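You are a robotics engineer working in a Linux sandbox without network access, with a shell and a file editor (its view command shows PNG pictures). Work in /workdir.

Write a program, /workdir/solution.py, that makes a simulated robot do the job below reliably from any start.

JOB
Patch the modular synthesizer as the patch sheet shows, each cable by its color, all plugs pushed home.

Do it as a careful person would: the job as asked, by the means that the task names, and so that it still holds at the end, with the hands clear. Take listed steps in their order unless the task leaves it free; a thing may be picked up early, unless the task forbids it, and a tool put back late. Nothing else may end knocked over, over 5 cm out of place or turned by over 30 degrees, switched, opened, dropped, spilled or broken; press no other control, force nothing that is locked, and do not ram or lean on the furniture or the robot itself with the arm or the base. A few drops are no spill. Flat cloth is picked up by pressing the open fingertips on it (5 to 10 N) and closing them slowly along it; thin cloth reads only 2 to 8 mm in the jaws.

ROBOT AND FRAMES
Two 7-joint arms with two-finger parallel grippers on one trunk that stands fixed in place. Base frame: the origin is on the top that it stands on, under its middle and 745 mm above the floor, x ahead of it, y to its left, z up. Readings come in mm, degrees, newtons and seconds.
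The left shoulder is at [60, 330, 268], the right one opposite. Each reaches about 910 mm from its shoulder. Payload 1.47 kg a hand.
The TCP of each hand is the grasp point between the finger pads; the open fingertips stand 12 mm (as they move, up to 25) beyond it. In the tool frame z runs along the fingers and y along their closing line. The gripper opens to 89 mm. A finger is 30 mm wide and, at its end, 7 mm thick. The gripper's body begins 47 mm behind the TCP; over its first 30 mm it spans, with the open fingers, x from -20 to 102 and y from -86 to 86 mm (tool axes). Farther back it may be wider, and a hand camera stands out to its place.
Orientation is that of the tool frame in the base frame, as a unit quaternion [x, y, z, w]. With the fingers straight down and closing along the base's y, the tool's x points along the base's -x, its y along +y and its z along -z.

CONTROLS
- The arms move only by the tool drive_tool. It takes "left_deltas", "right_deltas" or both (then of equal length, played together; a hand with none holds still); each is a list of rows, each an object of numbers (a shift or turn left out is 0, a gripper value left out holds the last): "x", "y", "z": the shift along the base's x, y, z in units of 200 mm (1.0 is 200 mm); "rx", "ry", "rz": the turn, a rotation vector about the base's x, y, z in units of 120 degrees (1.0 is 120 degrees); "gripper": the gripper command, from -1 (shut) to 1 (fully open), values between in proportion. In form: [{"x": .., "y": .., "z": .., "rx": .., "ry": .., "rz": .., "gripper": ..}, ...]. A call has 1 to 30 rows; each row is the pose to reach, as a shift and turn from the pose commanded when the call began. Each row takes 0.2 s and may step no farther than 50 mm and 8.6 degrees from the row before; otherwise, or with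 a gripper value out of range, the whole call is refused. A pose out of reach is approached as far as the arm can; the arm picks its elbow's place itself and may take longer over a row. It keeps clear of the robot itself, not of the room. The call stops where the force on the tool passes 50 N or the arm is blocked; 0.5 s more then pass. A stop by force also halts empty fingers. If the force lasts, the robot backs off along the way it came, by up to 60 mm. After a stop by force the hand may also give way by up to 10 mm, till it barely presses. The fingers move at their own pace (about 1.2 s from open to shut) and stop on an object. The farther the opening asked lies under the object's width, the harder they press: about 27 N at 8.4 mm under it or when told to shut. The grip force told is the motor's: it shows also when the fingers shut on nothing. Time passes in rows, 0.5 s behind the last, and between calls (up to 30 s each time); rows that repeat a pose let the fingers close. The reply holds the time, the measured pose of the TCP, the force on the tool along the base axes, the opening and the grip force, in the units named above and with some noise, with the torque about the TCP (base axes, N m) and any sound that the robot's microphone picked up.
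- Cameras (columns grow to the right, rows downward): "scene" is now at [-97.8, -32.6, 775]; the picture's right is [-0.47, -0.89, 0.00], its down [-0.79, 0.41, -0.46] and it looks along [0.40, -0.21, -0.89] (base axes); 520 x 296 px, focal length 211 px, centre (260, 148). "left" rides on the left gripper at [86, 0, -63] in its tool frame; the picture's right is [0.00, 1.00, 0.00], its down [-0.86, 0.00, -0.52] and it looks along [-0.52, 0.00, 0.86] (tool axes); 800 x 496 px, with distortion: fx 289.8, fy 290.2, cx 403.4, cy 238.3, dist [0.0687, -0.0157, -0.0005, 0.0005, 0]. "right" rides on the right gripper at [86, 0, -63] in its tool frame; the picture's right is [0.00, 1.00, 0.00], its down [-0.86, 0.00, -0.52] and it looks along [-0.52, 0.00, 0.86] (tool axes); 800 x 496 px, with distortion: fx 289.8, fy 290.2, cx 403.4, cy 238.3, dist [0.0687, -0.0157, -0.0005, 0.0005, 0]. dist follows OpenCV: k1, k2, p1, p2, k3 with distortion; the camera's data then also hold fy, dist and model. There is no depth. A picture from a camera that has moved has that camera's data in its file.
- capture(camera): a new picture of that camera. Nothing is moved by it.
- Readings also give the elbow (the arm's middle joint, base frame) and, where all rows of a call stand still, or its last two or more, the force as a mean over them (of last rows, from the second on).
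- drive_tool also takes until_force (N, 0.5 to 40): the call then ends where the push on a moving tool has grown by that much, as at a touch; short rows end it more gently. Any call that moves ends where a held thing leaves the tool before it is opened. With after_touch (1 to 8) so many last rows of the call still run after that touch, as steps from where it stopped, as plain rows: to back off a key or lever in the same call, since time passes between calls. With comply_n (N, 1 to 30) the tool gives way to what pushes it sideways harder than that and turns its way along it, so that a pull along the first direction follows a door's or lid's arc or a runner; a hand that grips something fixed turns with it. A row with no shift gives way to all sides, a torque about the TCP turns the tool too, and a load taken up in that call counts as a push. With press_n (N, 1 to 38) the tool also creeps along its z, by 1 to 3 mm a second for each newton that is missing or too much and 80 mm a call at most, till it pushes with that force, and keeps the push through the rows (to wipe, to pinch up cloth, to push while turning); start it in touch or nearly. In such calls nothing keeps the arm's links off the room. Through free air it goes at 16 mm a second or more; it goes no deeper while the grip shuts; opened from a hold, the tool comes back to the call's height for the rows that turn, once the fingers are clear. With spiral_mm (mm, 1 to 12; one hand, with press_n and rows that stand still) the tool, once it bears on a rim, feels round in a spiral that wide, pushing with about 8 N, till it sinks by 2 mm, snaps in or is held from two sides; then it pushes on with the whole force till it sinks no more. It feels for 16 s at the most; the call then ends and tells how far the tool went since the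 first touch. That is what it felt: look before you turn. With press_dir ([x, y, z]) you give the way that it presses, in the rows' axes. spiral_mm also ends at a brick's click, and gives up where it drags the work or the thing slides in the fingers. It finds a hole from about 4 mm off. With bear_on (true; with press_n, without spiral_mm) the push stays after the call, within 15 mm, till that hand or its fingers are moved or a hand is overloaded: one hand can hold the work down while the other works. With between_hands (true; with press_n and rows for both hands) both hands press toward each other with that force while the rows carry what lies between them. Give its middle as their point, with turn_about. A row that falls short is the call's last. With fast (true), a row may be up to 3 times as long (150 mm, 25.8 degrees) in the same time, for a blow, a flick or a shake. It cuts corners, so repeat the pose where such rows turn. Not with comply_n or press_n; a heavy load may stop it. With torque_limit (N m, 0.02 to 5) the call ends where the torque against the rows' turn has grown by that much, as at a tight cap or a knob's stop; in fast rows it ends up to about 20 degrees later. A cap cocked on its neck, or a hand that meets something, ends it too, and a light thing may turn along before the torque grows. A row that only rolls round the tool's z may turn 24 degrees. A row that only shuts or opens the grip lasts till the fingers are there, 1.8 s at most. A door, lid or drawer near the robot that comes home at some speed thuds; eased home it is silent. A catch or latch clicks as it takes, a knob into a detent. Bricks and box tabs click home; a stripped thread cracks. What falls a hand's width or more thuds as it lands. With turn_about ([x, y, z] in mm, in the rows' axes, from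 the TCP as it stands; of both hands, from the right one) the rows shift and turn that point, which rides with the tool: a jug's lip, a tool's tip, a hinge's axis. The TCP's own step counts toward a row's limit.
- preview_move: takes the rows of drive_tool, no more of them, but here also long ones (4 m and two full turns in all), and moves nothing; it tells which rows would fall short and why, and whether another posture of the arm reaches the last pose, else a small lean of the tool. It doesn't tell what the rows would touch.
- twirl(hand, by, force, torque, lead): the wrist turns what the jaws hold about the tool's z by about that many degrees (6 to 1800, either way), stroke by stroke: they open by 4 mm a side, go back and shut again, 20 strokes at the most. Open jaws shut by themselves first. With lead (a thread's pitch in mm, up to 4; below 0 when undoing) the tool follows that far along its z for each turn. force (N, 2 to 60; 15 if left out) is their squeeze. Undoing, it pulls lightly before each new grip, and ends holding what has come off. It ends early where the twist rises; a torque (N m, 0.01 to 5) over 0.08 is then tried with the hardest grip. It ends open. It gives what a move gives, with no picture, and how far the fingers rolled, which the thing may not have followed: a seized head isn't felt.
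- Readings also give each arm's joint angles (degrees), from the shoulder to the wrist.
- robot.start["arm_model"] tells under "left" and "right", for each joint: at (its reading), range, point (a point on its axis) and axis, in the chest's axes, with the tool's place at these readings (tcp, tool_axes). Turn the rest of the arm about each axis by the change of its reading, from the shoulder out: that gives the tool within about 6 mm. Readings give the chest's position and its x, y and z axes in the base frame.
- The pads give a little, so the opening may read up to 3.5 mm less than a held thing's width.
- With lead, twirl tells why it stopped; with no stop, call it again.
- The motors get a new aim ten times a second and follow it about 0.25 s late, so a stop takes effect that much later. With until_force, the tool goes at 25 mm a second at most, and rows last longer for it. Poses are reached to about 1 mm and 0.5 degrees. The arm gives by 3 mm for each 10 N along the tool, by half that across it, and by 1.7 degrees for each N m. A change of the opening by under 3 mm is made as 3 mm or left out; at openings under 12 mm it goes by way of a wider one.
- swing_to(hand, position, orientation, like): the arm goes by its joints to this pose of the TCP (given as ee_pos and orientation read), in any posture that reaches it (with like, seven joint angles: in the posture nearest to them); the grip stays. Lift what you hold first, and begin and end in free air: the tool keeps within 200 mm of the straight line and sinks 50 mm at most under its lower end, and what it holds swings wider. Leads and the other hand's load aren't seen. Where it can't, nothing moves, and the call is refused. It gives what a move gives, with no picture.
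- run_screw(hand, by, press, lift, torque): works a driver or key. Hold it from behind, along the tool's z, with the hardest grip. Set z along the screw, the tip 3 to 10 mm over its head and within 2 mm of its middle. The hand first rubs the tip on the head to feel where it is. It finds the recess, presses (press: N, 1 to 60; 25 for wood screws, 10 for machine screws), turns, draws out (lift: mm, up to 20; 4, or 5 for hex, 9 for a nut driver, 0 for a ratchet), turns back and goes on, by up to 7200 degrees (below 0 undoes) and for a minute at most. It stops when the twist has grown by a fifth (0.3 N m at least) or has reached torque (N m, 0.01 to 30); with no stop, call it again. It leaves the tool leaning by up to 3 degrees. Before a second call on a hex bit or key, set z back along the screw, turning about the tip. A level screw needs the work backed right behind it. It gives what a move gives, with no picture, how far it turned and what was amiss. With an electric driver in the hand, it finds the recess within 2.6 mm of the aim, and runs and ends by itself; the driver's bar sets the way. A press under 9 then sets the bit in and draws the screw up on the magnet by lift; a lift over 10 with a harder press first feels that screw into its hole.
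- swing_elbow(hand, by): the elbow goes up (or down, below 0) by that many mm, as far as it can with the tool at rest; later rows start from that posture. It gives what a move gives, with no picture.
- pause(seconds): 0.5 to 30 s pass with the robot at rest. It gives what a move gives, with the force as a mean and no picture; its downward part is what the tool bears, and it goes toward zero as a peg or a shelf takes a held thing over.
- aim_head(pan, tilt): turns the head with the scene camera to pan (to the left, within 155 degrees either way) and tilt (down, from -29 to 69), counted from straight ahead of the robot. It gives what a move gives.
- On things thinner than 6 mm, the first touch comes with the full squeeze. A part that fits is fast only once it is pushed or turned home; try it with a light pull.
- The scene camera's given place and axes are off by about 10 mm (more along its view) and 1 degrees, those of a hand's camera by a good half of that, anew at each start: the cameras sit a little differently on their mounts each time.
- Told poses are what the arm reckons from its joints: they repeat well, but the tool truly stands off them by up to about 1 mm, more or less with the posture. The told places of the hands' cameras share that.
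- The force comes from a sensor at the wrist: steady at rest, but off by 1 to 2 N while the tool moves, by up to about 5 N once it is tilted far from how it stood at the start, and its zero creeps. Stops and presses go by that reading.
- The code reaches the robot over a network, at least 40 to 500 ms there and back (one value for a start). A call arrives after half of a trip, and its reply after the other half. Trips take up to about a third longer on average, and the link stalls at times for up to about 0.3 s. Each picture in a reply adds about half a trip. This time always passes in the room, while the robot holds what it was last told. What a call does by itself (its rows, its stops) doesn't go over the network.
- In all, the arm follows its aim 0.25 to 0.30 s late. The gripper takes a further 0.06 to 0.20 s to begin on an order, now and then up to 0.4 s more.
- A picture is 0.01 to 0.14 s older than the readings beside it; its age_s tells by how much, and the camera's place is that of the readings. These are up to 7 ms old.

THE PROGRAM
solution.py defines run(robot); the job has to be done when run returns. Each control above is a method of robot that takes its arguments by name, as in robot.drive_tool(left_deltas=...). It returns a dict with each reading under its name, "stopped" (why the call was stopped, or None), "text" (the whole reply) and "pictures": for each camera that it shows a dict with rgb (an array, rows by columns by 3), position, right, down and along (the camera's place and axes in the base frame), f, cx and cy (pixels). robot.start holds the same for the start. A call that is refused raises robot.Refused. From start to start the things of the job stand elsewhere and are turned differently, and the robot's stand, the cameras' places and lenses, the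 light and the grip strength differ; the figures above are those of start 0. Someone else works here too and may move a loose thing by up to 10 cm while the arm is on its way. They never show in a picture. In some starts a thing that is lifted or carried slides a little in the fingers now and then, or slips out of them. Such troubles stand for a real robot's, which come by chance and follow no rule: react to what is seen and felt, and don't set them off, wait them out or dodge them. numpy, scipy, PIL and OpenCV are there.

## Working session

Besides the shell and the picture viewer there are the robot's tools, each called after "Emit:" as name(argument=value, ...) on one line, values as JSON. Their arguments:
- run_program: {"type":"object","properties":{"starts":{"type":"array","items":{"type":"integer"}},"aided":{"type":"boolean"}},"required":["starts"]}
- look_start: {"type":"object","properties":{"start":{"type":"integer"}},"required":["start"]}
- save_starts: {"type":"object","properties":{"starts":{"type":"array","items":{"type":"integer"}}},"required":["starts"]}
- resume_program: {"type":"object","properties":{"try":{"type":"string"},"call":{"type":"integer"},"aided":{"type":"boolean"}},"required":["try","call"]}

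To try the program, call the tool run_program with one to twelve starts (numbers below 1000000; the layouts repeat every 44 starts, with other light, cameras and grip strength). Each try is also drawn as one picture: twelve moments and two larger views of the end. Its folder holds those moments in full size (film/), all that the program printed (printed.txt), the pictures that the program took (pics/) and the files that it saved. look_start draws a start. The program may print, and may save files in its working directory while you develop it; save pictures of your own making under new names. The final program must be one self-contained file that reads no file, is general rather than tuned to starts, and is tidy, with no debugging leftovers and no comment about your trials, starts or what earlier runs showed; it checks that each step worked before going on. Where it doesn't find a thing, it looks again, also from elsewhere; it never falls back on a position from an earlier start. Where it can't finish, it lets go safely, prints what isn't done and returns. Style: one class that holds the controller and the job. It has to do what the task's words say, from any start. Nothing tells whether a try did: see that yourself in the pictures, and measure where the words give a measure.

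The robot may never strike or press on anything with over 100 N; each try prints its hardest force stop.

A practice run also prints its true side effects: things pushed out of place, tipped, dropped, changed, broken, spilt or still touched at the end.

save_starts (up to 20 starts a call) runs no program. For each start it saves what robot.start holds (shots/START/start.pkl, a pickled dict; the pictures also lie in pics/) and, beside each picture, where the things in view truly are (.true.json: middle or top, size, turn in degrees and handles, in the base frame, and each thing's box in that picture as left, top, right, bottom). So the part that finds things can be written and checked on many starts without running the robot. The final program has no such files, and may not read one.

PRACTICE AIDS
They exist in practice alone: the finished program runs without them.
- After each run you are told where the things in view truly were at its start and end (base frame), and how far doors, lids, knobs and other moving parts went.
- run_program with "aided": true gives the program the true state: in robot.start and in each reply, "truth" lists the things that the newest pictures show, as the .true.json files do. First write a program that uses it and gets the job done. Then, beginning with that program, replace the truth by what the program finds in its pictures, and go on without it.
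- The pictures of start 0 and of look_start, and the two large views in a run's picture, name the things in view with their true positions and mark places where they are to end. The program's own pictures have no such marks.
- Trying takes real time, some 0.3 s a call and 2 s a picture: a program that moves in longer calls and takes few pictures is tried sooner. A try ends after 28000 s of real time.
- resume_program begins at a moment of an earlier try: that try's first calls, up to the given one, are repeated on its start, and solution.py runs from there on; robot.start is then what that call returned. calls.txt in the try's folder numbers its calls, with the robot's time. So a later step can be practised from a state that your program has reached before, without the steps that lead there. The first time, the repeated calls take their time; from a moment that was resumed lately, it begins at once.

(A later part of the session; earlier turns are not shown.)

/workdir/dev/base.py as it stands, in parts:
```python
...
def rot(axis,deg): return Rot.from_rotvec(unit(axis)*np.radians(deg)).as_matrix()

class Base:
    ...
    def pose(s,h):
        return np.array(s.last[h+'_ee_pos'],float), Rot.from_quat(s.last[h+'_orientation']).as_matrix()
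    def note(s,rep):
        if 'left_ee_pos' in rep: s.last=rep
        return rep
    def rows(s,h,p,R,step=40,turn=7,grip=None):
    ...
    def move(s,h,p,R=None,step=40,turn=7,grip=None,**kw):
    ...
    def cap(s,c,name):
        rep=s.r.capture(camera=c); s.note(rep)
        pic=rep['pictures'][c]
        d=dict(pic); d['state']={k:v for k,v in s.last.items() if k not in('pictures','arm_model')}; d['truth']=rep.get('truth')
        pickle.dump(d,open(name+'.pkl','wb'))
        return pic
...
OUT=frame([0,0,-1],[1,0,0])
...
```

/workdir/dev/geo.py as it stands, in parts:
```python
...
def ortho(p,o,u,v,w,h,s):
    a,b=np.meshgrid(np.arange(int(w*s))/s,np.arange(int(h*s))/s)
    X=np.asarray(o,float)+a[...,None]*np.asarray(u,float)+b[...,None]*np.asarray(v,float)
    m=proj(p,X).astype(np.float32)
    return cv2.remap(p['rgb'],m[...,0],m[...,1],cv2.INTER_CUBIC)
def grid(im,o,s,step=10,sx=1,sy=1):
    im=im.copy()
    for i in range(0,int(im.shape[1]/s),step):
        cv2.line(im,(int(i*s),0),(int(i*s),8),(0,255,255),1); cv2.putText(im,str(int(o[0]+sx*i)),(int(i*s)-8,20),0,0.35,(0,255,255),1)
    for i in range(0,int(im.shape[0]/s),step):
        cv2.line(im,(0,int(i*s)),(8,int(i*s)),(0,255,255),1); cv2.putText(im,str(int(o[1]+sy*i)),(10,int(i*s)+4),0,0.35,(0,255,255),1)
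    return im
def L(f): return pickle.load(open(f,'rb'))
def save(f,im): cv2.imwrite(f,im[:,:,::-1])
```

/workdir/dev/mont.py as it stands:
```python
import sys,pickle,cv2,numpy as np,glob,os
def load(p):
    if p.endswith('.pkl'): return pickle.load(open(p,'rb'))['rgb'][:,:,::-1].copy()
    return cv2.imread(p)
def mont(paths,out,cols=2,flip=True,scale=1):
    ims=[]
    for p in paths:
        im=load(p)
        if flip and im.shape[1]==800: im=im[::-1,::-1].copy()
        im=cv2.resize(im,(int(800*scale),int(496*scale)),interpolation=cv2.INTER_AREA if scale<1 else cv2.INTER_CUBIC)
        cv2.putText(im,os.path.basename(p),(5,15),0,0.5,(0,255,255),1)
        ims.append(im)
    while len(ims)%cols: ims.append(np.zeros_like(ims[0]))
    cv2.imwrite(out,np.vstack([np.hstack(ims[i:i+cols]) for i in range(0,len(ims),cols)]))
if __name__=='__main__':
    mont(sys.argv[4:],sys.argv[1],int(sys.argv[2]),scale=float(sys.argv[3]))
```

Emit:
run_program(starts=[0], aided=true)

```text
start 0: the program ran to its end; ended at 56 s after 34 calls; force stops 0; side effects: none; picture: runs/006_start0/film.png
truly, at the start (base frame, mm): red synth cable middle [294.0, 29.0, 11.0]; yellow synth cable middle [311.0, -563.0, 11.0]; yellow synth plug middle [201.0, -549.0, 14.0], turned -88.0 degrees; yellow synth plug middle [202.0, -583.0, 14.0], turned -88.0 degrees; green synth cable middle [292.0, 97.0, 11.0]; green synth plug middle [182.0, 111.0, 14.0], turned -88.0 degrees; blue synth cable middle [312.0, -631.0, 11.0]; blue synth plug middle [203.0, -617.0, 14.0], turned -88.0 degrees; blue synth plug middle [204.0, -651.0, 14.0], turned -88.0 degrees; pink synth cable middle [296.0, -39.0, 11.0]; patch sheet middle [563.0, -238.0, 133.0], turned -84.0 degrees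; synth kit board middle [282.0, -269.0, 5.0], turned -88.0 degrees
truly, at the end (base frame, mm): red synth cable middle [294.0, 29.0, 11.0]; yellow synth cable middle [298.0, -480.0, 47.0]; yellow synth plug middle [203.0, -535.0, 14.0], turned 92.0 degrees; yellow synth plug middle [255.0, -446.0, 66.0], turned 91.0 degrees; green synth cable middle [292.0, 97.0, 11.0]; blue synth cable middle [312.0, -631.0, 11.0]; blue synth plug middle [203.0, -617.0, 14.0], turned -88.0 degrees; blue synth plug middle [204.0, -651.0, 14.0], turned -88.0 degrees; pink synth cable middle [296.0, -39.0, 11.0]; modular synthesizer middle [258.0, -302.0, 38.0], turned -88.0 degrees; synth kit board middle [282.0, -269.0, 5.0], turned -88.0 degrees; yellow band t-shirt middle [312.0, 308.0, 35.0], its own corners (two of the hem, then the upper outer ends) [[354.0, 334.0, 1.0], [314.0, 297.0, 1.0], [199.0, 335.0, 1.0], [282.0, 344.0, 1.0]], the middle of its top edge [280.0, 329.0, 59.0], 16% lying open; patch sheet middle [563.0, -238.0, 133.0], turned -84.0 degrees
truly, parts that move: piano seventh octave a key slides from 0 (shut) to 10 (open) mm: -0 at the start, -0 to -0 on the way, -0 at the end; piano eighth octave c key slides from 0 (shut) to 10 (open) mm: -0 at the start, -0 to -0 on the way, -0 at the end; piano seventh octave b key slides from 0 (shut) to 10 (open) mm: -0 at the start, -0 to -0 on the way, -0 at the end; piano seventh octave g key slides from 0 (shut) to 10 (open) mm: -0 at the start, -0 to -0 on the way, -0 at the end; piano seventh octave g sharp key slides from 0 (shut) to 10 (open) mm: -0 at the start, -0 to -0 on the way, -0 at the end
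ove right [ 226.  -582.3   29. ] err [ 1.1 -0.1  5.7] 0.2 F [1.4, -0.8, 1.4] q [-40.4, 30.3, 7.0, 123.6, -32.8, 83.7, 167.3] stopped in row 9 (right hand): the force on the tool changed by as much as was asked; the commanded pose now lies on the row's line, as far along as the tool got []
move right [ 226.  -582.3   36.2] err [-1.3 -0.2 -0.7] 0.3 F [0.3, -0.5, 0.1] q [-40.3, 30.0, 6.8, 124.1, -33.0, 83.6, 167.7] None []
grip right -1 9.5 27.4
tip [ 5.17293432  0.34056211 52.02755871] [0.49754348 0.00113101 0.8674383 ]
move right [ 226.  -582.3  135. ] err [-0.3  0.1  0.6] 0.6 F [0.4, -0.6, -0.1] q [-39.0, 15.8, 6.5, 124.6, -30.0, 94.7, 160.0] None []
move right [ 270 -520  160] err [0.  0.  0.5] 0.6 F [-0.2, -0.2, 0.0] q [-28.2, -34.8, -14.0, 158.9, -9.5, 54.9, 55.6] None []
move right [ 276.  -443.6  140.6] err [ 0.1  0.  -1. ] 0.4 F [0.6, -0.6, -0.4] q [-4.1, -13.1, -13.8, 145.3, -12.9, 76.7, -12.3] None []
move right [ 276.  -443.6  105.6] err [0.1 0.1 0.8] 0.2 F [0.2, -0.4, 0.3] q [-4.3, -8.9, -14.5, 147.7, -12.6, 70.0, -12.5] None []
time_s: 49.5
left_ee_pos: [329.9, 150.3, 330.3]
left_orientation: [0.001, 1.0, 0.0, 0.0]
left_contact_force: [0.2, 0.0, -0.1]
left_mean force: [0.19, 0.05, -0.07]
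left_ft_torque: [0.0, 0.04, -0.02]
left_opening: 88.7
left_gripper_force: 0.1
left_joint angles: [14.2, -31.4, 14.5, 128.0, 7.6, 82.7, -154.4]
left_elbow: [-49.1, 344.0, 545.0]
right_ee_pos: [278.1, -445.5, 84.2]
right_orientation: [0.951, 0.016, -0.308, 0.006]
right_contact_force: [-0.8, -0.2, 4.3]
right_mean force: [-0.35, -0.87, 10.68]
right_ft_torque: [0.15, -0.06, -0.06]
right_opening: 9.5
right_gripper_force: 27.0
right_joint angles: [-3.8, 0.3, -14.0, 144.0, -12.1, 70.3, -12.0]
right_elbow: [112.0, -345.9, 560.9]
right joints allow a turn about the tool's z of: [180.0, -160.0]
the right tool went since the first touch: [1.6, -1.2, -16.2]
chest position: [-0.0, -0.0, 267.9]
chest axes: [[1.0, 0.0, 0.0], [0.0, 1.0, -0.0001], [0.0, 0.0001, 1.0]]
head pan, tilt: [-27.7, 62.8]
heard: snap
stopped in row 5 (right hand): it sank and bears again, or is held from two sides; the commanded pose is now the measured one
tip at [ 251.8179364  -446.8090108    39.01945418]
grip right -0.4588500563697858 24.0 0.1
move right [ 308.1 -445.5  144.2] err [-0.6  0.1 -1.1] 0.5 F [0.0, 0.0, -0.1] q [-3.4, -7.7, -13.3, 139.5, -11.3, 76.9, -12.5] None []
move right [ 270 -480  200] err [0.4 0.1 0.8] 0.3 F [0.2, -0.2, 0.1] q [-12.2, -46.2, -20.4, 157.1, -16.0, 67.8, -20.5] None []
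```

```bash
cd /workdir; R=runs/006_start0; grep -E "^(move|swing|right_ee)" $R/printed.txt | cut -c1-170 | head -16; python3 dev/mont.py tmp/m.png 2 1 $R/r{2,3,5,6,7,8,9,10}.pkl
```

```text
move left [330 150 330] err [-0.2  0.3  0.4] 0.2 F [0.1, 0.0, 0.0] q [14.1, -31.5, 14.5, 128.0, 7.7, 82.6, -154.5] None []
move right [ 250 -600  300] err [ 0.3  0.7 -0.4] 0.1 F [-0.3, -0.3, 0.3] q [-76.7, -30.9, 17.3, 132.3, 8.9, 77.7, 116.4] None []
swing right [260.4, -399.8, 250.1] [-4.7, -31.2, -6.6, 140.4, -7.7, 95.4, -8.7] None
move right [ 270 -400  110] err [ 0.  -0.1 -0.4] 0.6 F [-0.2, 0.3, 0.3] q [-8.4, -44.8, -12.8, 173.4, -11.2, 51.7, -10.7] None []
move right [ 270 -400   88] err [-0.2  0.1  0.4] 0.4 F [-0.1, 0.0, 0.3] q [-9.0, -41.6, -13.1, 176.1, -12.2, 45.0, -10.0] None []
move right [ 270 -400   70] err [ 0.2 -0.1  8.7] 0.4 F [0.2, -0.1, 0.7] q [-9.1, -39.1, -13.3, 176.8, -12.6, 41.7, -10.0] stopped in row 8 (right hand): the force on the 
right_ee_pos: [270.2, -400.1, 78.7]
move right [ 270 -400  150] err [-1.2  0.  -0.2] 0.3 F [0.0, -0.2, -0.3] q [-8.0, -51.2, -11.3, 169.3, -9.8, 61.8, -10.7] None []
move right [ 270 -300  180] err [ 0.9 -0.1  0. ] 0.5 F [-0.3, -0.3, 0.2] q [25.4, -57.0, -15.5, 166.0, -14.3, 70.5, -68.2] None []
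move right [ 270 -560  180] err [-0.2 -0.6  0. ] 0.4 F [-0.1, -0.1, -0.1] q [-13.0, -33.9, -32.8, 151.3, -20.4, 59.5, -30.6] None []
move right [ 226.  -582.3  155. ] err [-0.4  0.8 -0.7] 0.3 F [0.1, -0.1, 0.2] q [-35.3, -30.3, -21.3, 156.1, -13.1, 53.1, 44.1] None []
move right [ 226.  -582.3  135. ] err [ 0.5 -0.2  0.8] 0.1 F [0.2, -0.4, 0.1] q [-41.9, 16.1, 9.7, 124.4, -30.8, 95.2, 160.6] None []
move right [ 226.  -582.3   47. ] err [-0.5  0.2 -0.3] 0.3 F [0.4, -0.6, 0.3] q [-40.7, 28.4, 7.4, 124.2, -32.6, 85.0, 166.7] None []
move right [ 226.  -582.3   29. ] err [ 1.1 -0.1  5.7] 0.2 F [1.4, -0.8, 1.4] q [-40.4, 30.3, 7.0, 123.6, -32.8, 83.7, 167.3] stopped in row 9 (right hand): the force on 
move right [ 226.  -582.3   36.2] err [-1.3 -0.2 -0.7] 0.3 F [0.3, -0.5, 0.1] q [-40.3, 30.0, 6.8, 124.1, -33.0, 83.6, 167.7] None []
move right [ 226.  -582.3  135. ] err [-0.3  0.1  0.6] 0.6 F [0.4, -0.6, -0.1] q [-39.0, 15.8, 6.5, 124.6, -30.0, 94.7, 160.0] None []
```

View /workdir/tmp/m.png

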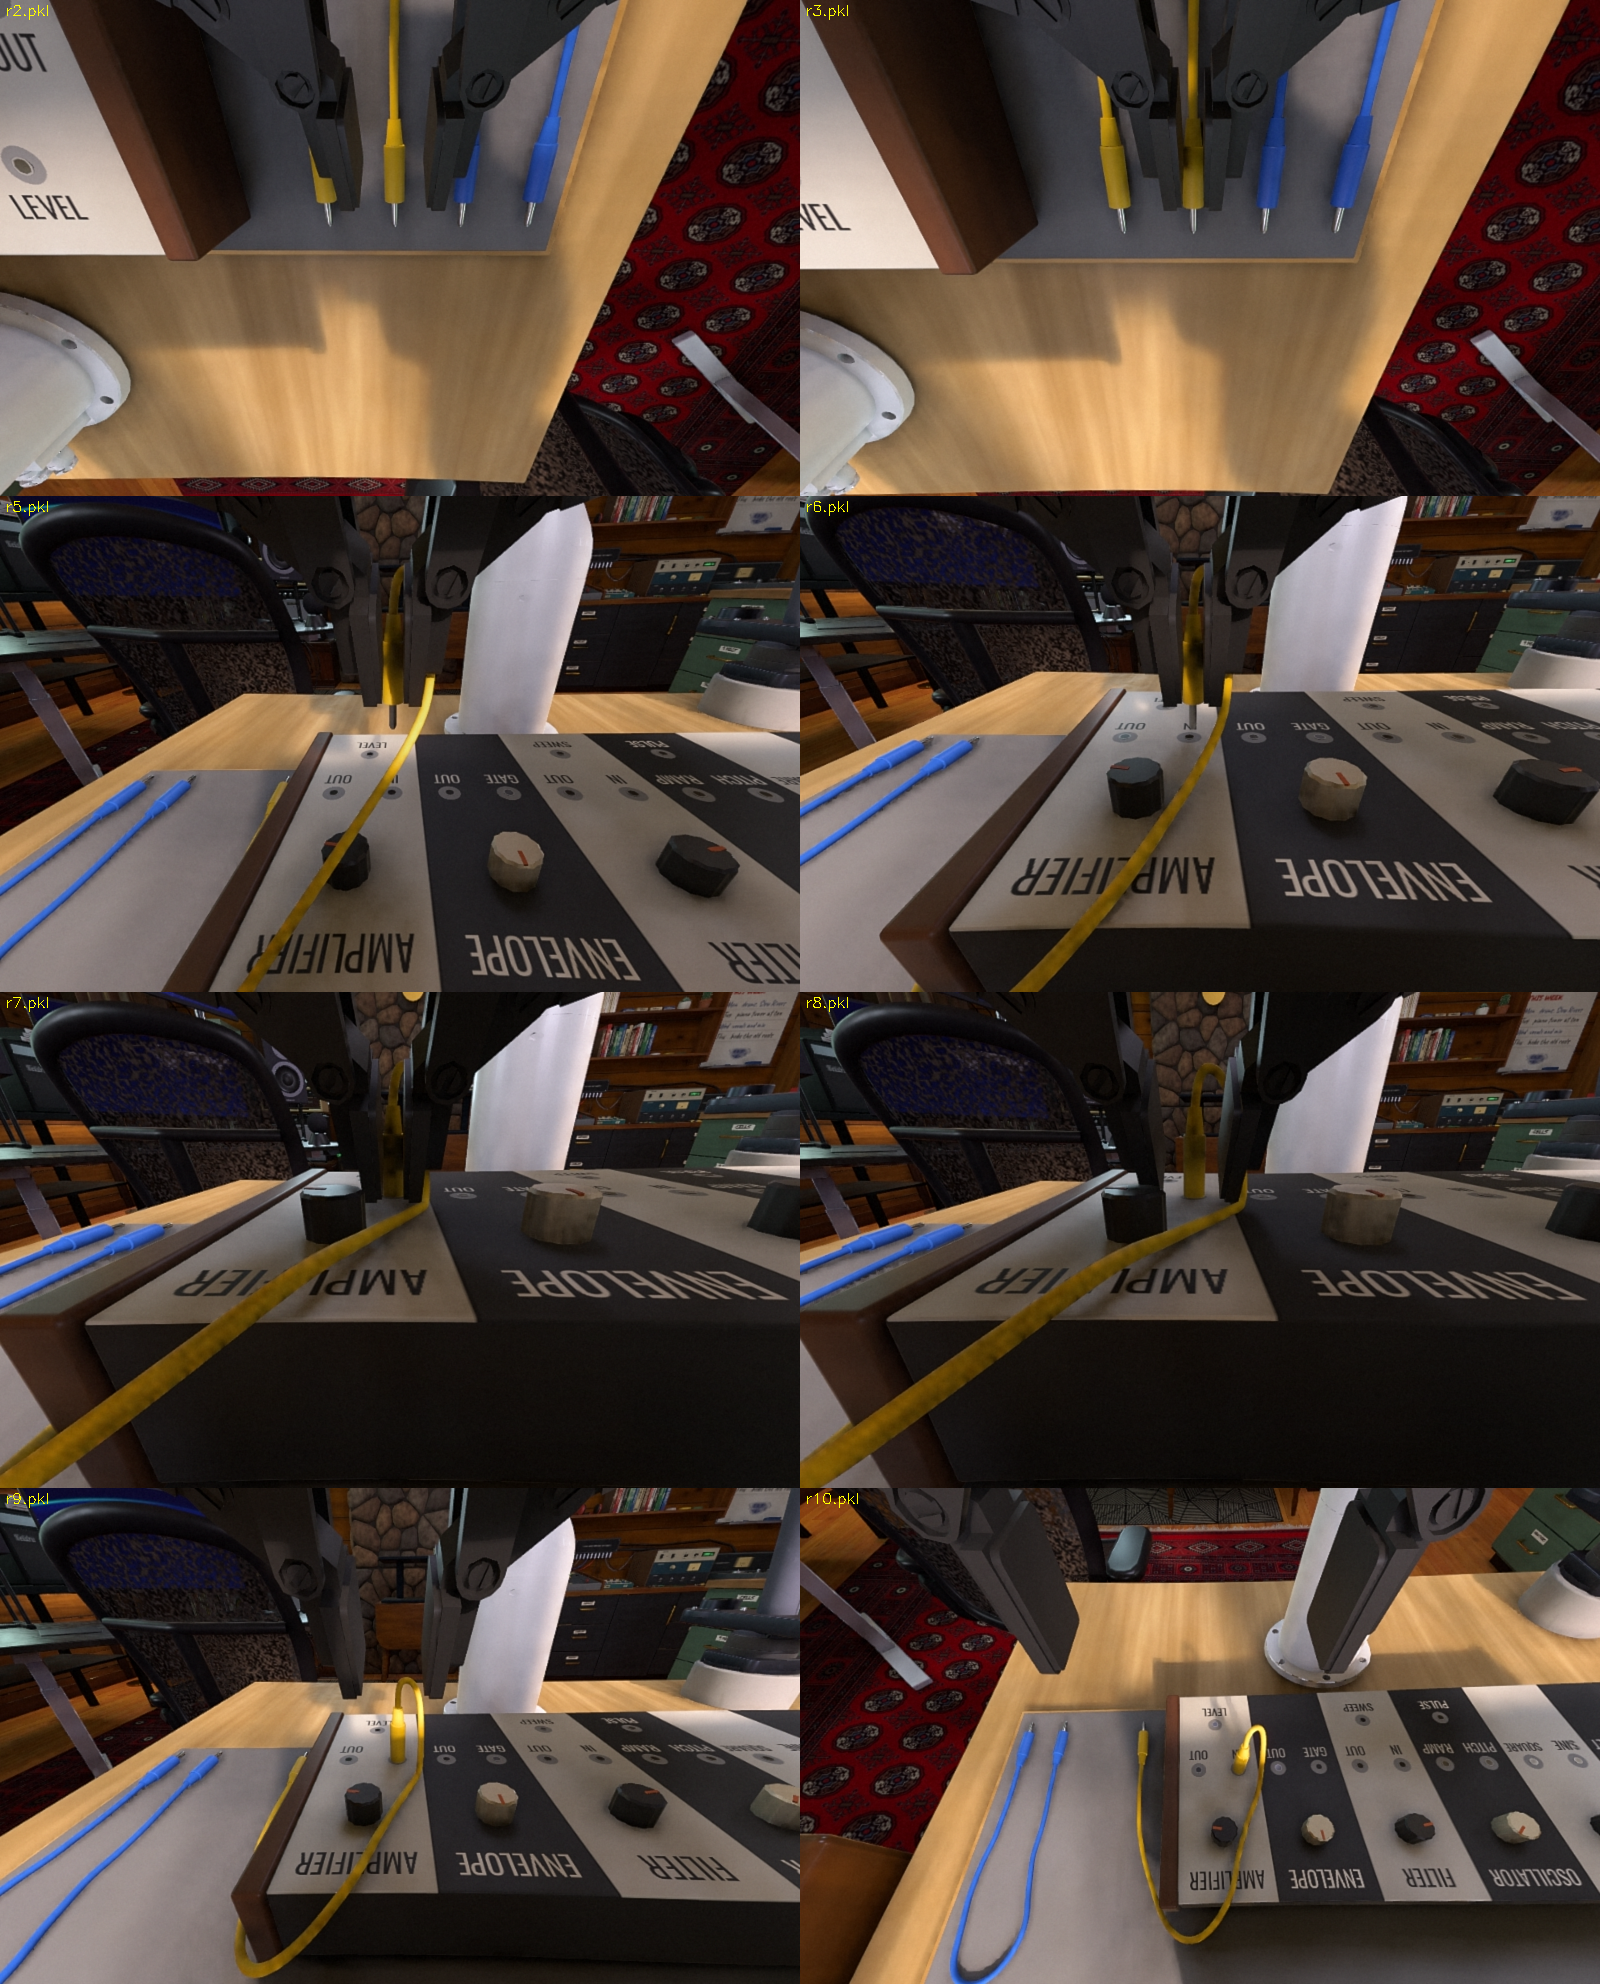

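```bash
cd /workdir; cut -c1-150 runs/006_start0/calls.txt | tail -22; cat > dev/e4.py <<'EOF'
def run(robot):
    b=Base(robot)
    tip=np.array([5.17,0.34,52.03]); RI=rot([0,0,1],1.7)@rot([0,1,0],30)@OUT
    J=np.array([255,-446,54.])
    b.move('right',J+[0,0,3]-RI@tip,RI)
    for i in range(13):
        rep=b.note(robot.drive_tool(right_deltas=[{'z':-2/200}]*4))
        p,R=b.pose('right')
        print(i,(p+R@tip).round(1),rep['right_contact_force'],rep['right_ft_torque'],Rot.from_matrix(R@RI.T).as_rotvec(degrees=True).round(1),rep['stopped'],rep.get('heard'),[k for k in rep if 'hear' in k])
        if abs(rep['right_contact_force'][2])>35: break
    b.cap('right','r7')
    for i in range(8):
        rep=b.note(robot.drive_tool(right_deltas=[{'z':2/200}]*4))
        p,R=b.pose('right')
        print(i,(p+R@tip).round(1),rep['right_contact_force'],rep['right_ft_torque'],Rot.from_matrix(R@RI.T).as_rotvec(degrees=True).round(1),rep['stopped'],rep.get('heard'))
EOF
cat dev/base.py dev/e4.py > solution.py
cat > tmp/a.py <<'EOF'
import sys,json; sys.path.insert(0,'dev')
from geo import *
ims=[]
for i in (14,2,3,8):
    p=L(f'shots/{i}/start.pkl')['pictures']['left']
    t=[t for c in ('left','scene','right') for t in json.load(open(f'shots/{i}/pics/000_{c}.true.json'))['things'] if t['name']=='patch sheet'][0]
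    a=np.radians(t['yaw']); u=np.array([np.cos(a),np.sin(a),0]); n=np.array([-np.sin(a),np.cos(a),0])
    lean=np.radians(26.8); v=-(n*np.sin(lean)+np.array([0,0,1])*np.cos(lean))
    foot=np.array(t['centre'])*[1,1,0]-n*96.5
    ims.append(grid(ortho(p,foot-230*u-320*v,u,v,460,340,1.7),(-230,320),1.7,20,1,-1))
save('tmp/a.png',np.vstack([np.hstack(ims[:2]),np.hstack(ims[2:])]))
EOF
python3 tmp/a.py
```

```text
13 26.9 s drive_tool
14 28.1 s drive_tool
15 28.2 s capture
16 30.6 s drive_tool
17 31.5 s drive_tool
18 33.5 s drive_tool
19 33.6 s capture
20 35.8 s drive_tool
21 35.9 s capture
22 39.6 s drive_tool
23 43.0 s drive_tool
24 43.1 s capture
25 44.5 s drive_tool
26 44.6 s capture
27 49.5 s drive_tool
28 49.6 s capture
29 51.4 s drive_tool
30 51.5 s capture
31 53.2 s drive_tool
32 53.3 s capture
33 55.9 s drive_tool
34 56.0 s capture
```

View /workdir/tmp/a.png

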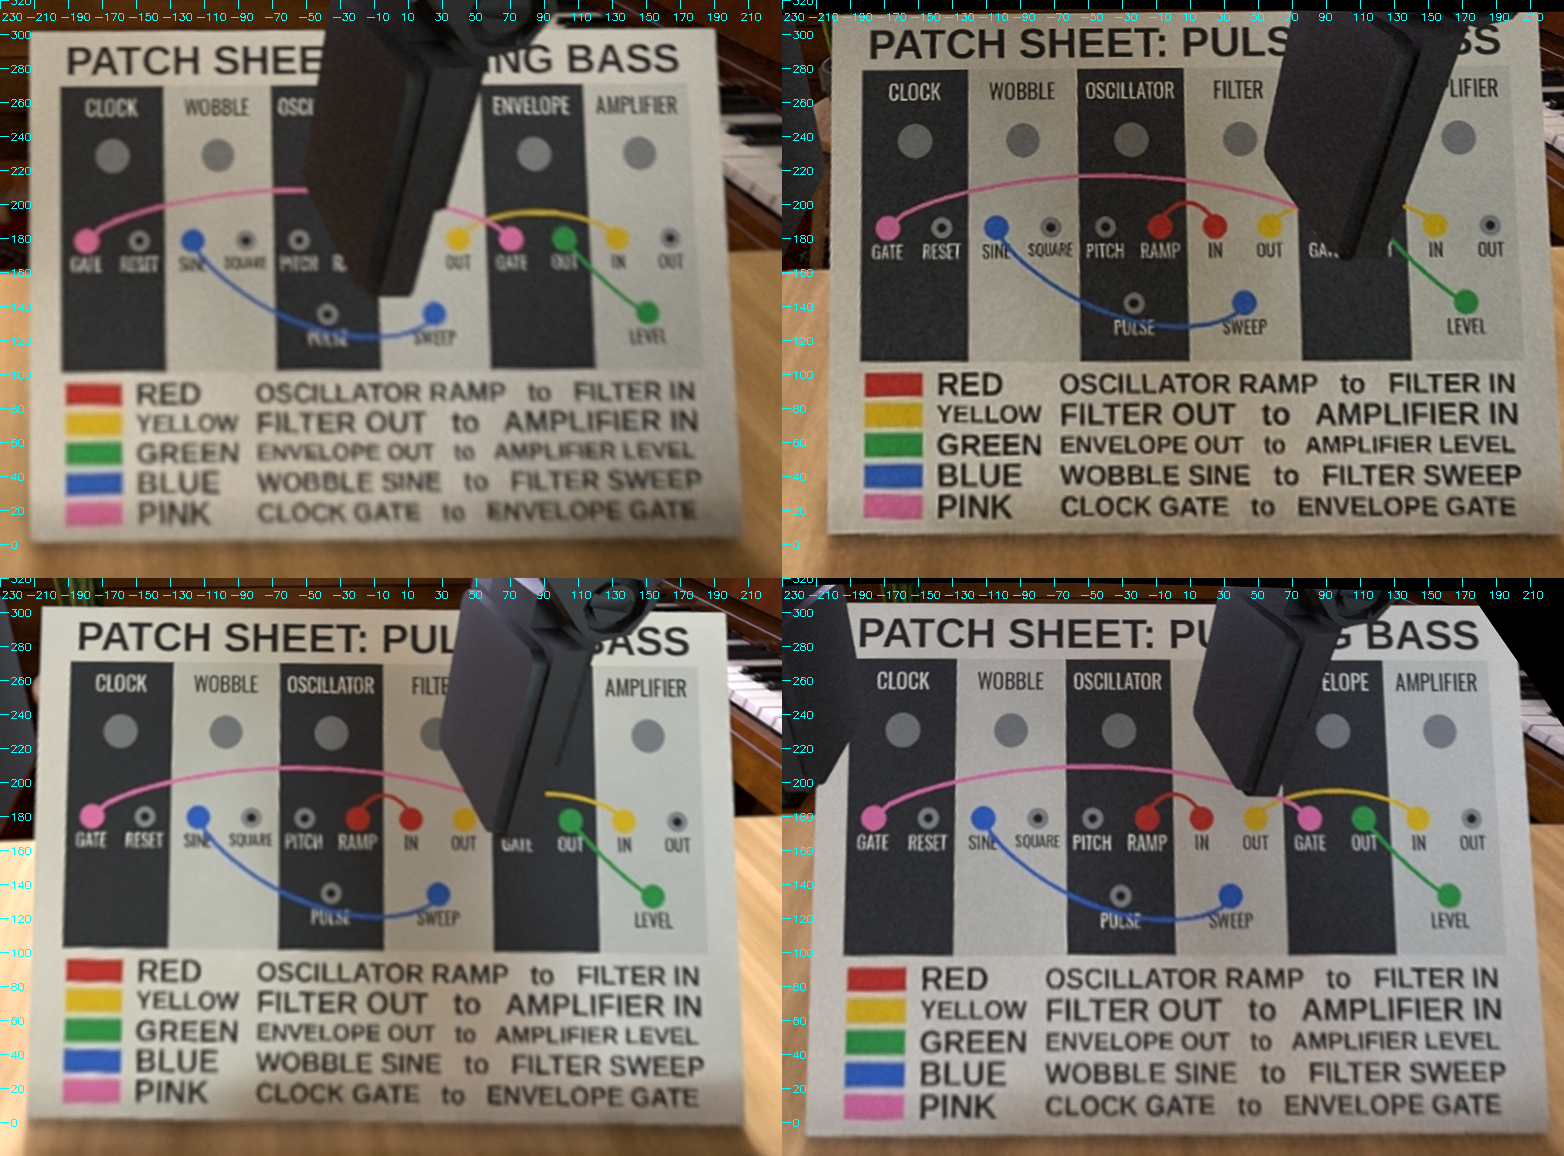

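Emit:
resume_program(try="runs/006_start0", call=25, aided=true)

```text
start 0: the program ran to its end; ended at 76 s after 23 calls; force stops 0; side effects: ms yellow cable b is still touched; ms yellow cable is still touched; picture: runs/007_start0/film.png
truly, at the start (base frame, mm): red synth cable middle [294.0, 29.0, 11.0]; yellow synth cable middle [311.0, -563.0, 11.0]; yellow synth plug middle [201.0, -549.0, 14.0], turned -88.0 degrees; yellow synth plug middle [202.0, -583.0, 14.0], turned -88.0 degrees; green synth cable middle [292.0, 97.0, 11.0]; green synth plug middle [182.0, 111.0, 14.0], turned -88.0 degrees; blue synth cable middle [312.0, -631.0, 11.0]; blue synth plug middle [203.0, -617.0, 14.0], turned -88.0 degrees; blue synth plug middle [204.0, -651.0, 14.0], turned -88.0 degrees; pink synth cable middle [296.0, -39.0, 11.0]; patch sheet middle [563.0, -238.0, 133.0], turned -84.0 degrees; synth kit board middle [282.0, -269.0, 5.0], turned -88.0 degrees
truly, at the end (base frame, mm): red synth cable middle [294.0, 29.0, 11.0]; yellow synth cable middle [299.0, -480.0, 49.0]; yellow synth plug middle [254.0, -446.0, 74.0], turned 91.0 degrees; green synth cable middle [292.0, 97.0, 11.0]; green synth plug middle [182.0, 111.0, 14.0], turned -88.0 degrees; blue synth cable middle [312.0, -631.0, 11.0]; blue synth plug middle [203.0, -617.0, 14.0], turned -88.0 degrees; blue synth plug middle [204.0, -651.0, 14.0], turned -88.0 degrees; pink synth cable middle [296.0, -39.0, 11.0]; modular synthesizer middle [258.0, -302.0, 38.0], turned -88.0 degrees; synth kit board middle [282.0, -268.0, 5.0], turned -88.0 degrees; yellow band t-shirt middle [312.0, 308.0, 35.0], its own corners (two of the hem, then the upper outer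 ends) [[354.0, 334.0, 1.0], [314.0, 297.0, 1.0], [199.0, 335.0, 1.0], [282.0, 344.0, 1.0]], the middle of its top edge [280.0, 329.0, 59.0], 16% lying open; patch sheet middle [563.0, -238.0, 133.0], turned -84.0 degrees; piano seventh octave a key middle [472.0, -809.0, -18.0], slid to -0.0 (shut 0.0, open 10.0); piano seventh octave g key middle [496.0, -809.0, -18.0], slid to -0.0 (shut 0.0, open 10.0)
truly, parts that move: piano seventh octave a key slides from 0 (shut) to 10 (open) mm: -0 at the start, -0 to -0 on the way, -0 at the end; piano seventh octave g key slides from 0 (shut) to 10 (open) mm: -0 at the start, -0 to -0 on the way, -0 at the end; piano seventh octave g sharp key slides from 0 (shut) to 10 (open) mm: -0 at the start, -0 to -0 on the way, -0 at the end
move right [ 276.5 -445.   104.6] err [0.2 0.1 0.2] 0.3 F [0.4, -0.4, 0.0] q [-4.3, -8.4, -14.4, 147.6, -12.9, 69.8, -12.1] None []
0 [ 255.  -445.9   55.2] [0.1, -0.1, 0.3] [0.01, -0.03, -0.02] [-0.3  0.2  0. ] None None []
1 [ 255.2 -446.1   53.3] [0.4, -0.2, -0.1] [0.03, 0.04, -0.03] [-0.3  0.2  0. ] None None []
2 [ 254.8 -446.1   51.2] [-0.7, -0.8, 1.2] [0.0, 0.06, -0.02] [-0.3  0.3  0. ] None None []
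3 [ 254.9 -446.2   50.1] [-0.9, -0.3, 3.2] [0.0, 0.14, -0.02] [-0.3  0.4  0. ] None None []
4 [ 255.3 -446.7   47.9] [-1.2, -0.3, 4.0] [0.0, 0.13, -0.02] [-0.3  0.4  0. ] None None []
5 [ 255.5 -446.4   46.7] [-0.6, -1.0, 4.4] [-0.04, 0.1, 0.0] [-0.4  0.3  0.1] None None []
6 [ 255.4 -446.6   45.8] [-0.8, -1.2, 6.8] [-0.02, 0.16, -0.02] [-0.4  0.4  0.1] None None []
7 [ 255.3 -446.4   44.8] [-2.2, -0.8, 11.5] [0.0, 0.31, -0.03] [-0.4  0.6  0.1] None None []
8 [ 255.4 -446.5   44.3] [-3.2, -0.6, 15.6] [0.03, 0.4, -0.04] [-0.4  0.8 -0.1] None None []
9 [ 255.5 -446.7   43.6] [-3.9, -0.2, 20.3] [0.03, 0.5, -0.03] [-0.3  0.8 -0.1] None None []
10 [ 255.6 -446.6   42.5] [-3.8, 0.0, 21.7] [0.02, 0.52, -0.03] [-0.4  1.   0.1] None None []
11 [ 256.  -446.7   38.6] [-3.7, -0.3, 16.9] [-0.01, 0.44, -0.02] [-0.4  0.7 -0.1] None None []
12 [ 256.  -446.7   37.6] [-3.2, -1.2, 18.1] [0.04, 0.39, -0.02] [-0.4  0.6  0.1] None snap ['heard']
0 [ 256.  -446.6   37.5] [-2.7, -0.7, 12.5] [0.04, 0.31, -0.02] [-0.3  0.5  0. ] None None
1 [ 256.1 -446.6   37.7] [-1.0, -1.3, 6.4] [0.05, 0.13, -0.03] [-0.3  0.3  0. ] None None
2 [ 256.1 -446.7   37.7] [0.3, -1.5, 3.2] [0.02, 0.03, -0.01] [-0.4  0.1  0.1] None None
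3 [ 256.  -446.6   37.6] [2.1, -2.1, -2.8] [-0.01, -0.16, 0.01] [-0.4 -0.2  0.1] None None
4 [ 255.5 -446.4   37.5] [2.8, -2.7, -9.0] [-0.01, -0.29, 0.01] [-0.4 -0.5  0.1] None None
5 [ 255.  -446.3   38.7] [3.4, -2.2, -13.0] [-0.02, -0.33, 0.03] [-0.2 -0.5  0.1] None None
6 [ 254.8 -446.1   40.2] [3.3, -2.1, -13.3] [0.0, -0.36, 0.01] [-0.2 -0.5  0.1] None None
7 [ 254.9 -446.2   45.4] [-1.2, -1.9, -3.7] [-0.03, 0.05, -0.01] [-0.4  0.2  0.1] None None
```

```bash
cd /workdir; cat > tmp/a.py <<'EOF'
import sys,json; sys.path.insert(0,'dev')
from geo import *
np.set_printoptions(precision=2,suppress=True,linewidth=220)
for i in range(32):
    s=L(f'shots/{i}/start.pkl'); out=[]
    for cam in ('right','left'):
        p=s['pictures'][cam]; rgb=p['rgb']; hsv=cv2.cvtColor(rgb.astype(np.float32)/255,cv2.COLOR_RGB2HSV)
        for t in json.load(open(f'shots/{i}/pics/000_{cam}.true.json'))['things']:
            if 'cable' in t['name'] and 'box' in t:
                l,tp,r,b=t['box']; l=max(l,0); tp=max(tp,0); r=min(r,799); b=min(b,495)
                if r-l<15 or b-tp<25: continue
                h=hsv[tp:b,l:r].reshape(-1,3); c=rgb[tp:b,l:r].reshape(-1,3).astype(float)
                ch=h[:,1]*h[:,2]; m=ch>np.percentile(ch,94)
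                hh=(h[m,0]+90)%360-90
                g=np.median(c[ch<np.percentile(ch,50)],0)
                out.append('%s h%4.0f s%.2f v%.2f|%s'%(t['name'][0],np.median(hh),np.median(h[m,1]),np.median(h[m,2]),g.astype(int)))
    print(i,' '.join(out))
EOF
python3 tmp/a.py
```

```text
0 y h  42 s0.52 v0.77|[141 130 129] b h 225 s0.46 v0.65|[151 141 142]
1 y h  42 s0.61 v0.71|[98 92 91] b h 224 s0.54 v0.62|[119 113 115]
2 y h  39 s0.57 v0.70|[121 110 108] b h 227 s0.45 v0.54|[116 107 107] r h   2 s0.69 v0.60|[108 100 100] g h  32 s0.54 v0.72|[121 114 116] p h -18 s0.49 v0.69|[85 76 71]
3 y h  39 s0.44 v0.66|[122 117 126] b h 228 s0.47 v0.62|[126 122 134] p h -18 s0.48 v0.45|[44 41 44] r h  -1 s0.64 v0.60|[93 86 89] g h  32 s0.44 v0.91|[124 121 134] p h -24 s0.48 v0.62|[75 68 66]
4 y h  43 s0.56 v0.76|[116 111 116] b h 224 s0.55 v0.60|[124 118 125] r h   2 s0.71 v0.63|[108 100 102] g h  31 s0.54 v0.63|[108 100 102] p h -26 s0.48 v0.75|[95 88 90]
5 y h  40 s0.61 v0.63|[104  95  93] b h 227 s0.44 v0.51|[115 106 107] r h   2 s0.68 v0.88|[159 146 150] g h  32 s0.53 v0.77|[148 138 141] p h -28 s0.45 v0.98|[142 128 130]
6 y h  36 s0.62 v0.72|[113  95  88] b h 232 s0.40 v0.47|[112  98  96] p h -11 s0.55 v0.67|[63 50 46] r h   3 s0.74 v0.80|[136 115 108] g h  29 s0.60 v0.77|[131 115 106] p h -17 s0.51 v0.95|[123 104  96]
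7 y h  40 s0.63 v0.67|[102  91  93] b h 226 s0.57 v0.49|[101  92  97] r h  -3 s0.67 v0.60|[105  98 116] g h  27 s0.46 v0.64|[107 102 121] p h -41 s0.46 v0.76|[102  95 114]
8 y h  41 s0.56 v0.74|[107 100 108] b h 226 s0.58 v0.61|[122 115 127] r h   0 s0.69 v0.54|[83 76 80] g h  30 s0.51 v0.60|[ 97  94 102] p h -26 s0.51 v0.64|[75 67 68]
9 y h  41 s0.60 v0.78|[120 111 109] b h 225 s0.51 v0.61|[130 123 124] r h   3 s0.70 v0.87|[167 149 144] g h  31 s0.60 v0.90|[171 154 149] p h -22 s0.49 v0.75|[98 88 86]
10 y h  39 s0.55 v0.66|[107  99 104] b h 226 s0.52 v0.58|[126 116 124] r h   2 s0.70 v0.46|[87 81 82] y h  42 s0.75 v0.54|[82 76 77] g h  31 s0.56 v0.53|[90 84 86] p h -26 s0.47 v0.61|[82 75 78]
11 y h  39 s0.58 v0.84|[143 125 122] b h 227 s0.44 v0.72|[165 147 146]
12 y h  40 s0.57 v0.77|[125 114 118] b h 228 s0.50 v0.62|[130 119 125] r h   2 s0.71 v0.65|[111  95  94] g h 124 s0.49 v0.50|[110  97  95] p h -22 s0.51 v0.76|[101  86  86]
13 y h  39 s0.53 v0.84|[143 132 134] b h 228 s0.43 v0.68|[142 132 136] r h   1 s0.64 v0.70|[115 110 116] g h  34 s0.52 v0.68|[127 125 130] p h -31 s0.45 v0.70|[88 84 89]
14 y h  39 s0.59 v0.69|[120 109 109] b h 228 s0.48 v0.53|[120 110 112] r h   2 s0.61 v0.62|[120 112 113] y h  42 s0.64 v0.63|[100  94  95] g h  33 s0.56 v0.91|[123 118 117] p h -26 s0.43 v0.73|[102  95  96]
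15 y h  40 s0.58 v0.76|[49 44 40] b h 226 s0.46 v0.64|[135 124 125] r h   0 s0.63 v0.84|[157 149 158] g h  32 s0.50 v0.86|[152 146 154] p h -31 s0.45 v0.89|[120 112 119]
16 y h  44 s0.62 v0.48|[67 65 63] b h 221 s0.48 v0.69|[154 147 142] r h   2 s0.66 v0.51|[92 86 86] y h  41 s0.70 v0.61|[87 76 67] g h  32 s0.53 v0.49|[90 86 85] p h -22 s0.43 v0.76|[95 87 88]
17 y h  41 s0.57 v0.70|[115 110 111] b h 226 s0.50 v0.59|[124 119 122] r h   1 s0.66 v0.58|[103  97 102] g h  32 s0.54 v0.56|[102  97 102] p h -29 s0.47 v0.66|[82 76 78]
18 y h  41 s0.57 v0.75|[119 111 112] b h 226 s0.50 v0.60|[124 117 121] r h   1 s0.68 v0.64|[113 103 106] g h  29 s0.57 v0.58|[108  99 101] p h -23 s0.50 v0.72|[96 85 85]
19 y h  42 s0.57 v0.67|[100  94  93] b h 224 s0.53 v0.55|[108 104 105] r h   2 s0.65 v0.56|[101  90  88] y h  39 s0.69 v0.61|[92 81 76] g h  29 s0.59 v0.52|[95 88 84] p h -22 s0.46 v0.69|[93 83 82]
20 y h  41 s0.62 v0.66|[103  94  93] b h 225 s0.54 v0.49|[106  99 100] r h   1 s0.71 v0.49|[85 79 81] g h  31 s0.55 v0.51|[84 79 80] p h -27 s0.48 v0.62|[80 75 78]
21 y h  41 s0.58 v0.74|[127 116 116] b h 226 s0.49 v0.59|[128 119 122] r h   2 s0.70 v0.80|[138 123 123] g h  30 s0.55 v0.66|[135 122 122] p h -22 s0.48 v0.89|[123 107 105]
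22 y h  40 s0.64 v0.73|[42 35 31] b h 226 s0.55 v0.56|[124 112 117] r h   1 s0.63 v0.58|[108  96 100] y h  39 s0.65 v0.58|[98 87 88] g h  29 s0.53 v0.62|[106  98 100] b h  39 s0.70 v0.66|[99 89 91] p h -25 s0.46 v0.73|[106  94  99]
23 y h  41 s0.52 v0.78|[136 129 133] b h 227 s0.48 v0.65|[140 133 139] r h   1 s0.64 v0.56|[102  99 103] y h  45 s0.67 v0.69|[106 105 110] g h  34 s0.50 v0.65|[110 109 112] p h -31 s0.42 v0.68|[89 86 89]
24 y h  39 s0.54 v0.83|[144 134 141] b h 229 s0.47 v0.69|[155 145 153] r h   1 s0.69 v0.64|[117 106 112] g h  30 s0.52 v0.70|[120 111 118] p h -27 s0.49 v0.80|[104  92  97]
25 y h  43 s0.57 v0.67|[ 99  96 101] b h 225 s0.59 v0.58|[116 112 120] r h   0 s0.64 v0.59|[108 100 105] g h  30 s0.52 v0.58|[104  99 104] p h -28 s0.47 v0.70|[94 86 90]
26 y h  41 s0.51 v0.79|[145 137 137] b h 227 s0.42 v0.67|[149 142 143] r h   2 s0.67 v0.80|[151 137 137] g h 126 s0.48 v0.71|[141 132 129] p h -23 s0.45 v0.86|[116 103 102]
27 y h  39 s0.51 v0.73|[44 40 40] b h 228 s0.52 v0.64|[131 122 135] r h  -3 s0.64 v0.56|[102  93 103] y h  42 s0.69 v0.79|[ 98  91 102] g h  29 s0.48 v0.67|[115 109 122] p h -28 s0.49 v0.62|[80 70 74]
28 y h  38 s0.58 v0.74|[118 108 113] b h 227 s0.52 v0.62|[125 116 123] r h   2 s0.69 v0.58|[106  88  87] g h  27 s0.55 v0.63|[108  97  97] p h -19 s0.51 v0.73|[97 80 79]
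29 y h  37 s0.61 v0.72|[115 100  96] b h 230 s0.43 v0.51|[118 105 106] r h   3 s0.73 v0.58|[99 83 80] g h  27 s0.59 v0.57|[92 80 74] p h -18 s0.52 v0.73|[96 80 78]
30 y h  50 s0.50 v0.73|[107 111 119] b h 222 s0.62 v0.66|[124 131 144] r h   2 s0.71 v0.63|[102  96  99] g h  32 s0.57 v0.54|[95 91 92] p h -28 s0.50 v0.73|[95 88 90]
31 y h  43 s0.52 v0.77|[136 132 137] b h 224 s0.50 v0.68|[139 136 142] r h   1 s0.66 v0.55|[81 76 79] g h  33 s0.48 v0.85|[128 126 138] p h -27 s0.48 v0.58|[69 64 64]
```

```bash
cd /workdir; cat >> dev/base.py <<'EOF'
def orient(psi,tilt=0,roll=0): return Rot.from_euler('ZYX',[psi,tilt,roll],degrees=True).as_matrix()@OUT
def go(b,h,p,psi,tilt=0,grip=None,step=45,turn=8):
    p0,R0=b.pose(h); a0=Rot.from_matrix(R0@OUT.T).as_euler('ZYX',degrees=True)
    prev=getattr(b,'psi',{}).get(h,-180); a0[0]+=360*round((prev-a0[0])/360)
    a1=np.array([psi,tilt,0.]); p=np.array(p,float)
    n=int(max(1,np.ceil(np.linalg.norm(p-p0)/step),np.ceil(np.linalg.norm(a1-a0)/turn)))
    poses=[(p0+(p-p0)*i/n,orient(*(a0+(a1-a0)*i/n))) for i in range(1,n+1)]
    while poses:
        q,Q=b.pose(h); rows=[]
        for P,R in poses[:20]:
            d=(P-q)/200; w=Rot.from_matrix(R@Q.T).as_rotvec(degrees=True)/120
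            rows.append(dict(zip(('x','y','z','rx','ry','rz'),map(float,np.r_[d,w]))))
            if grip is not None: rows[-1]['gripper']=grip
        poses=poses[20:]
        rep=b.note(b.r.drive_tool(**{h+'_deltas':rows}))
    b.psi={**getattr(b,'psi',{}),h:psi}
    q,Q=b.pose(h)
    print('go',h,p,psi,tilt,'err',np.round(q-p,1),round(float(Rot.from_matrix(Q@orient(psi,tilt).T).magnitude()*57.3),1),rep[h+'_joint angles'],rep[h+'_elbow'],rep['stopped'])
EOF
cat > dev/e5.py <<'EOF'
def run(robot):
    b=Base(robot); b.psi={'left':180-360,'right':-180}
    p=b.pose('left')[0]
    go(b,'left',[p[0],p[1],380],-180)
    go(b,'left',[290,-130,380],-180,20)
    b.cap('left','l0')
    go(b,'left',[310,-270,390],-180,12)
    b.cap('left','l1')
    go(b,'left',[330,400,400],-100,0)
    go(b,'right',[260,-570,240],-150,0)
    b.cap('right','r0')
    go(b,'right',[270,-380,180],-90,-10)
    b.cap('right','r1')
    go(b,'right',[290,-300,150],0,15)
    b.cap('right','r2')
    go(b,'right',[270,-220,180],90,-10)
    b.cap('right','r3')
    go(b,'right',[250,0,180],150,-20)
    b.cap('right','r4')
    go(b,'right',[200,30,140],60,-10)
    b.cap('right','r5')
EOF
cat dev/base.py dev/e5.py > solution.py
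```

```text
(no output)
```

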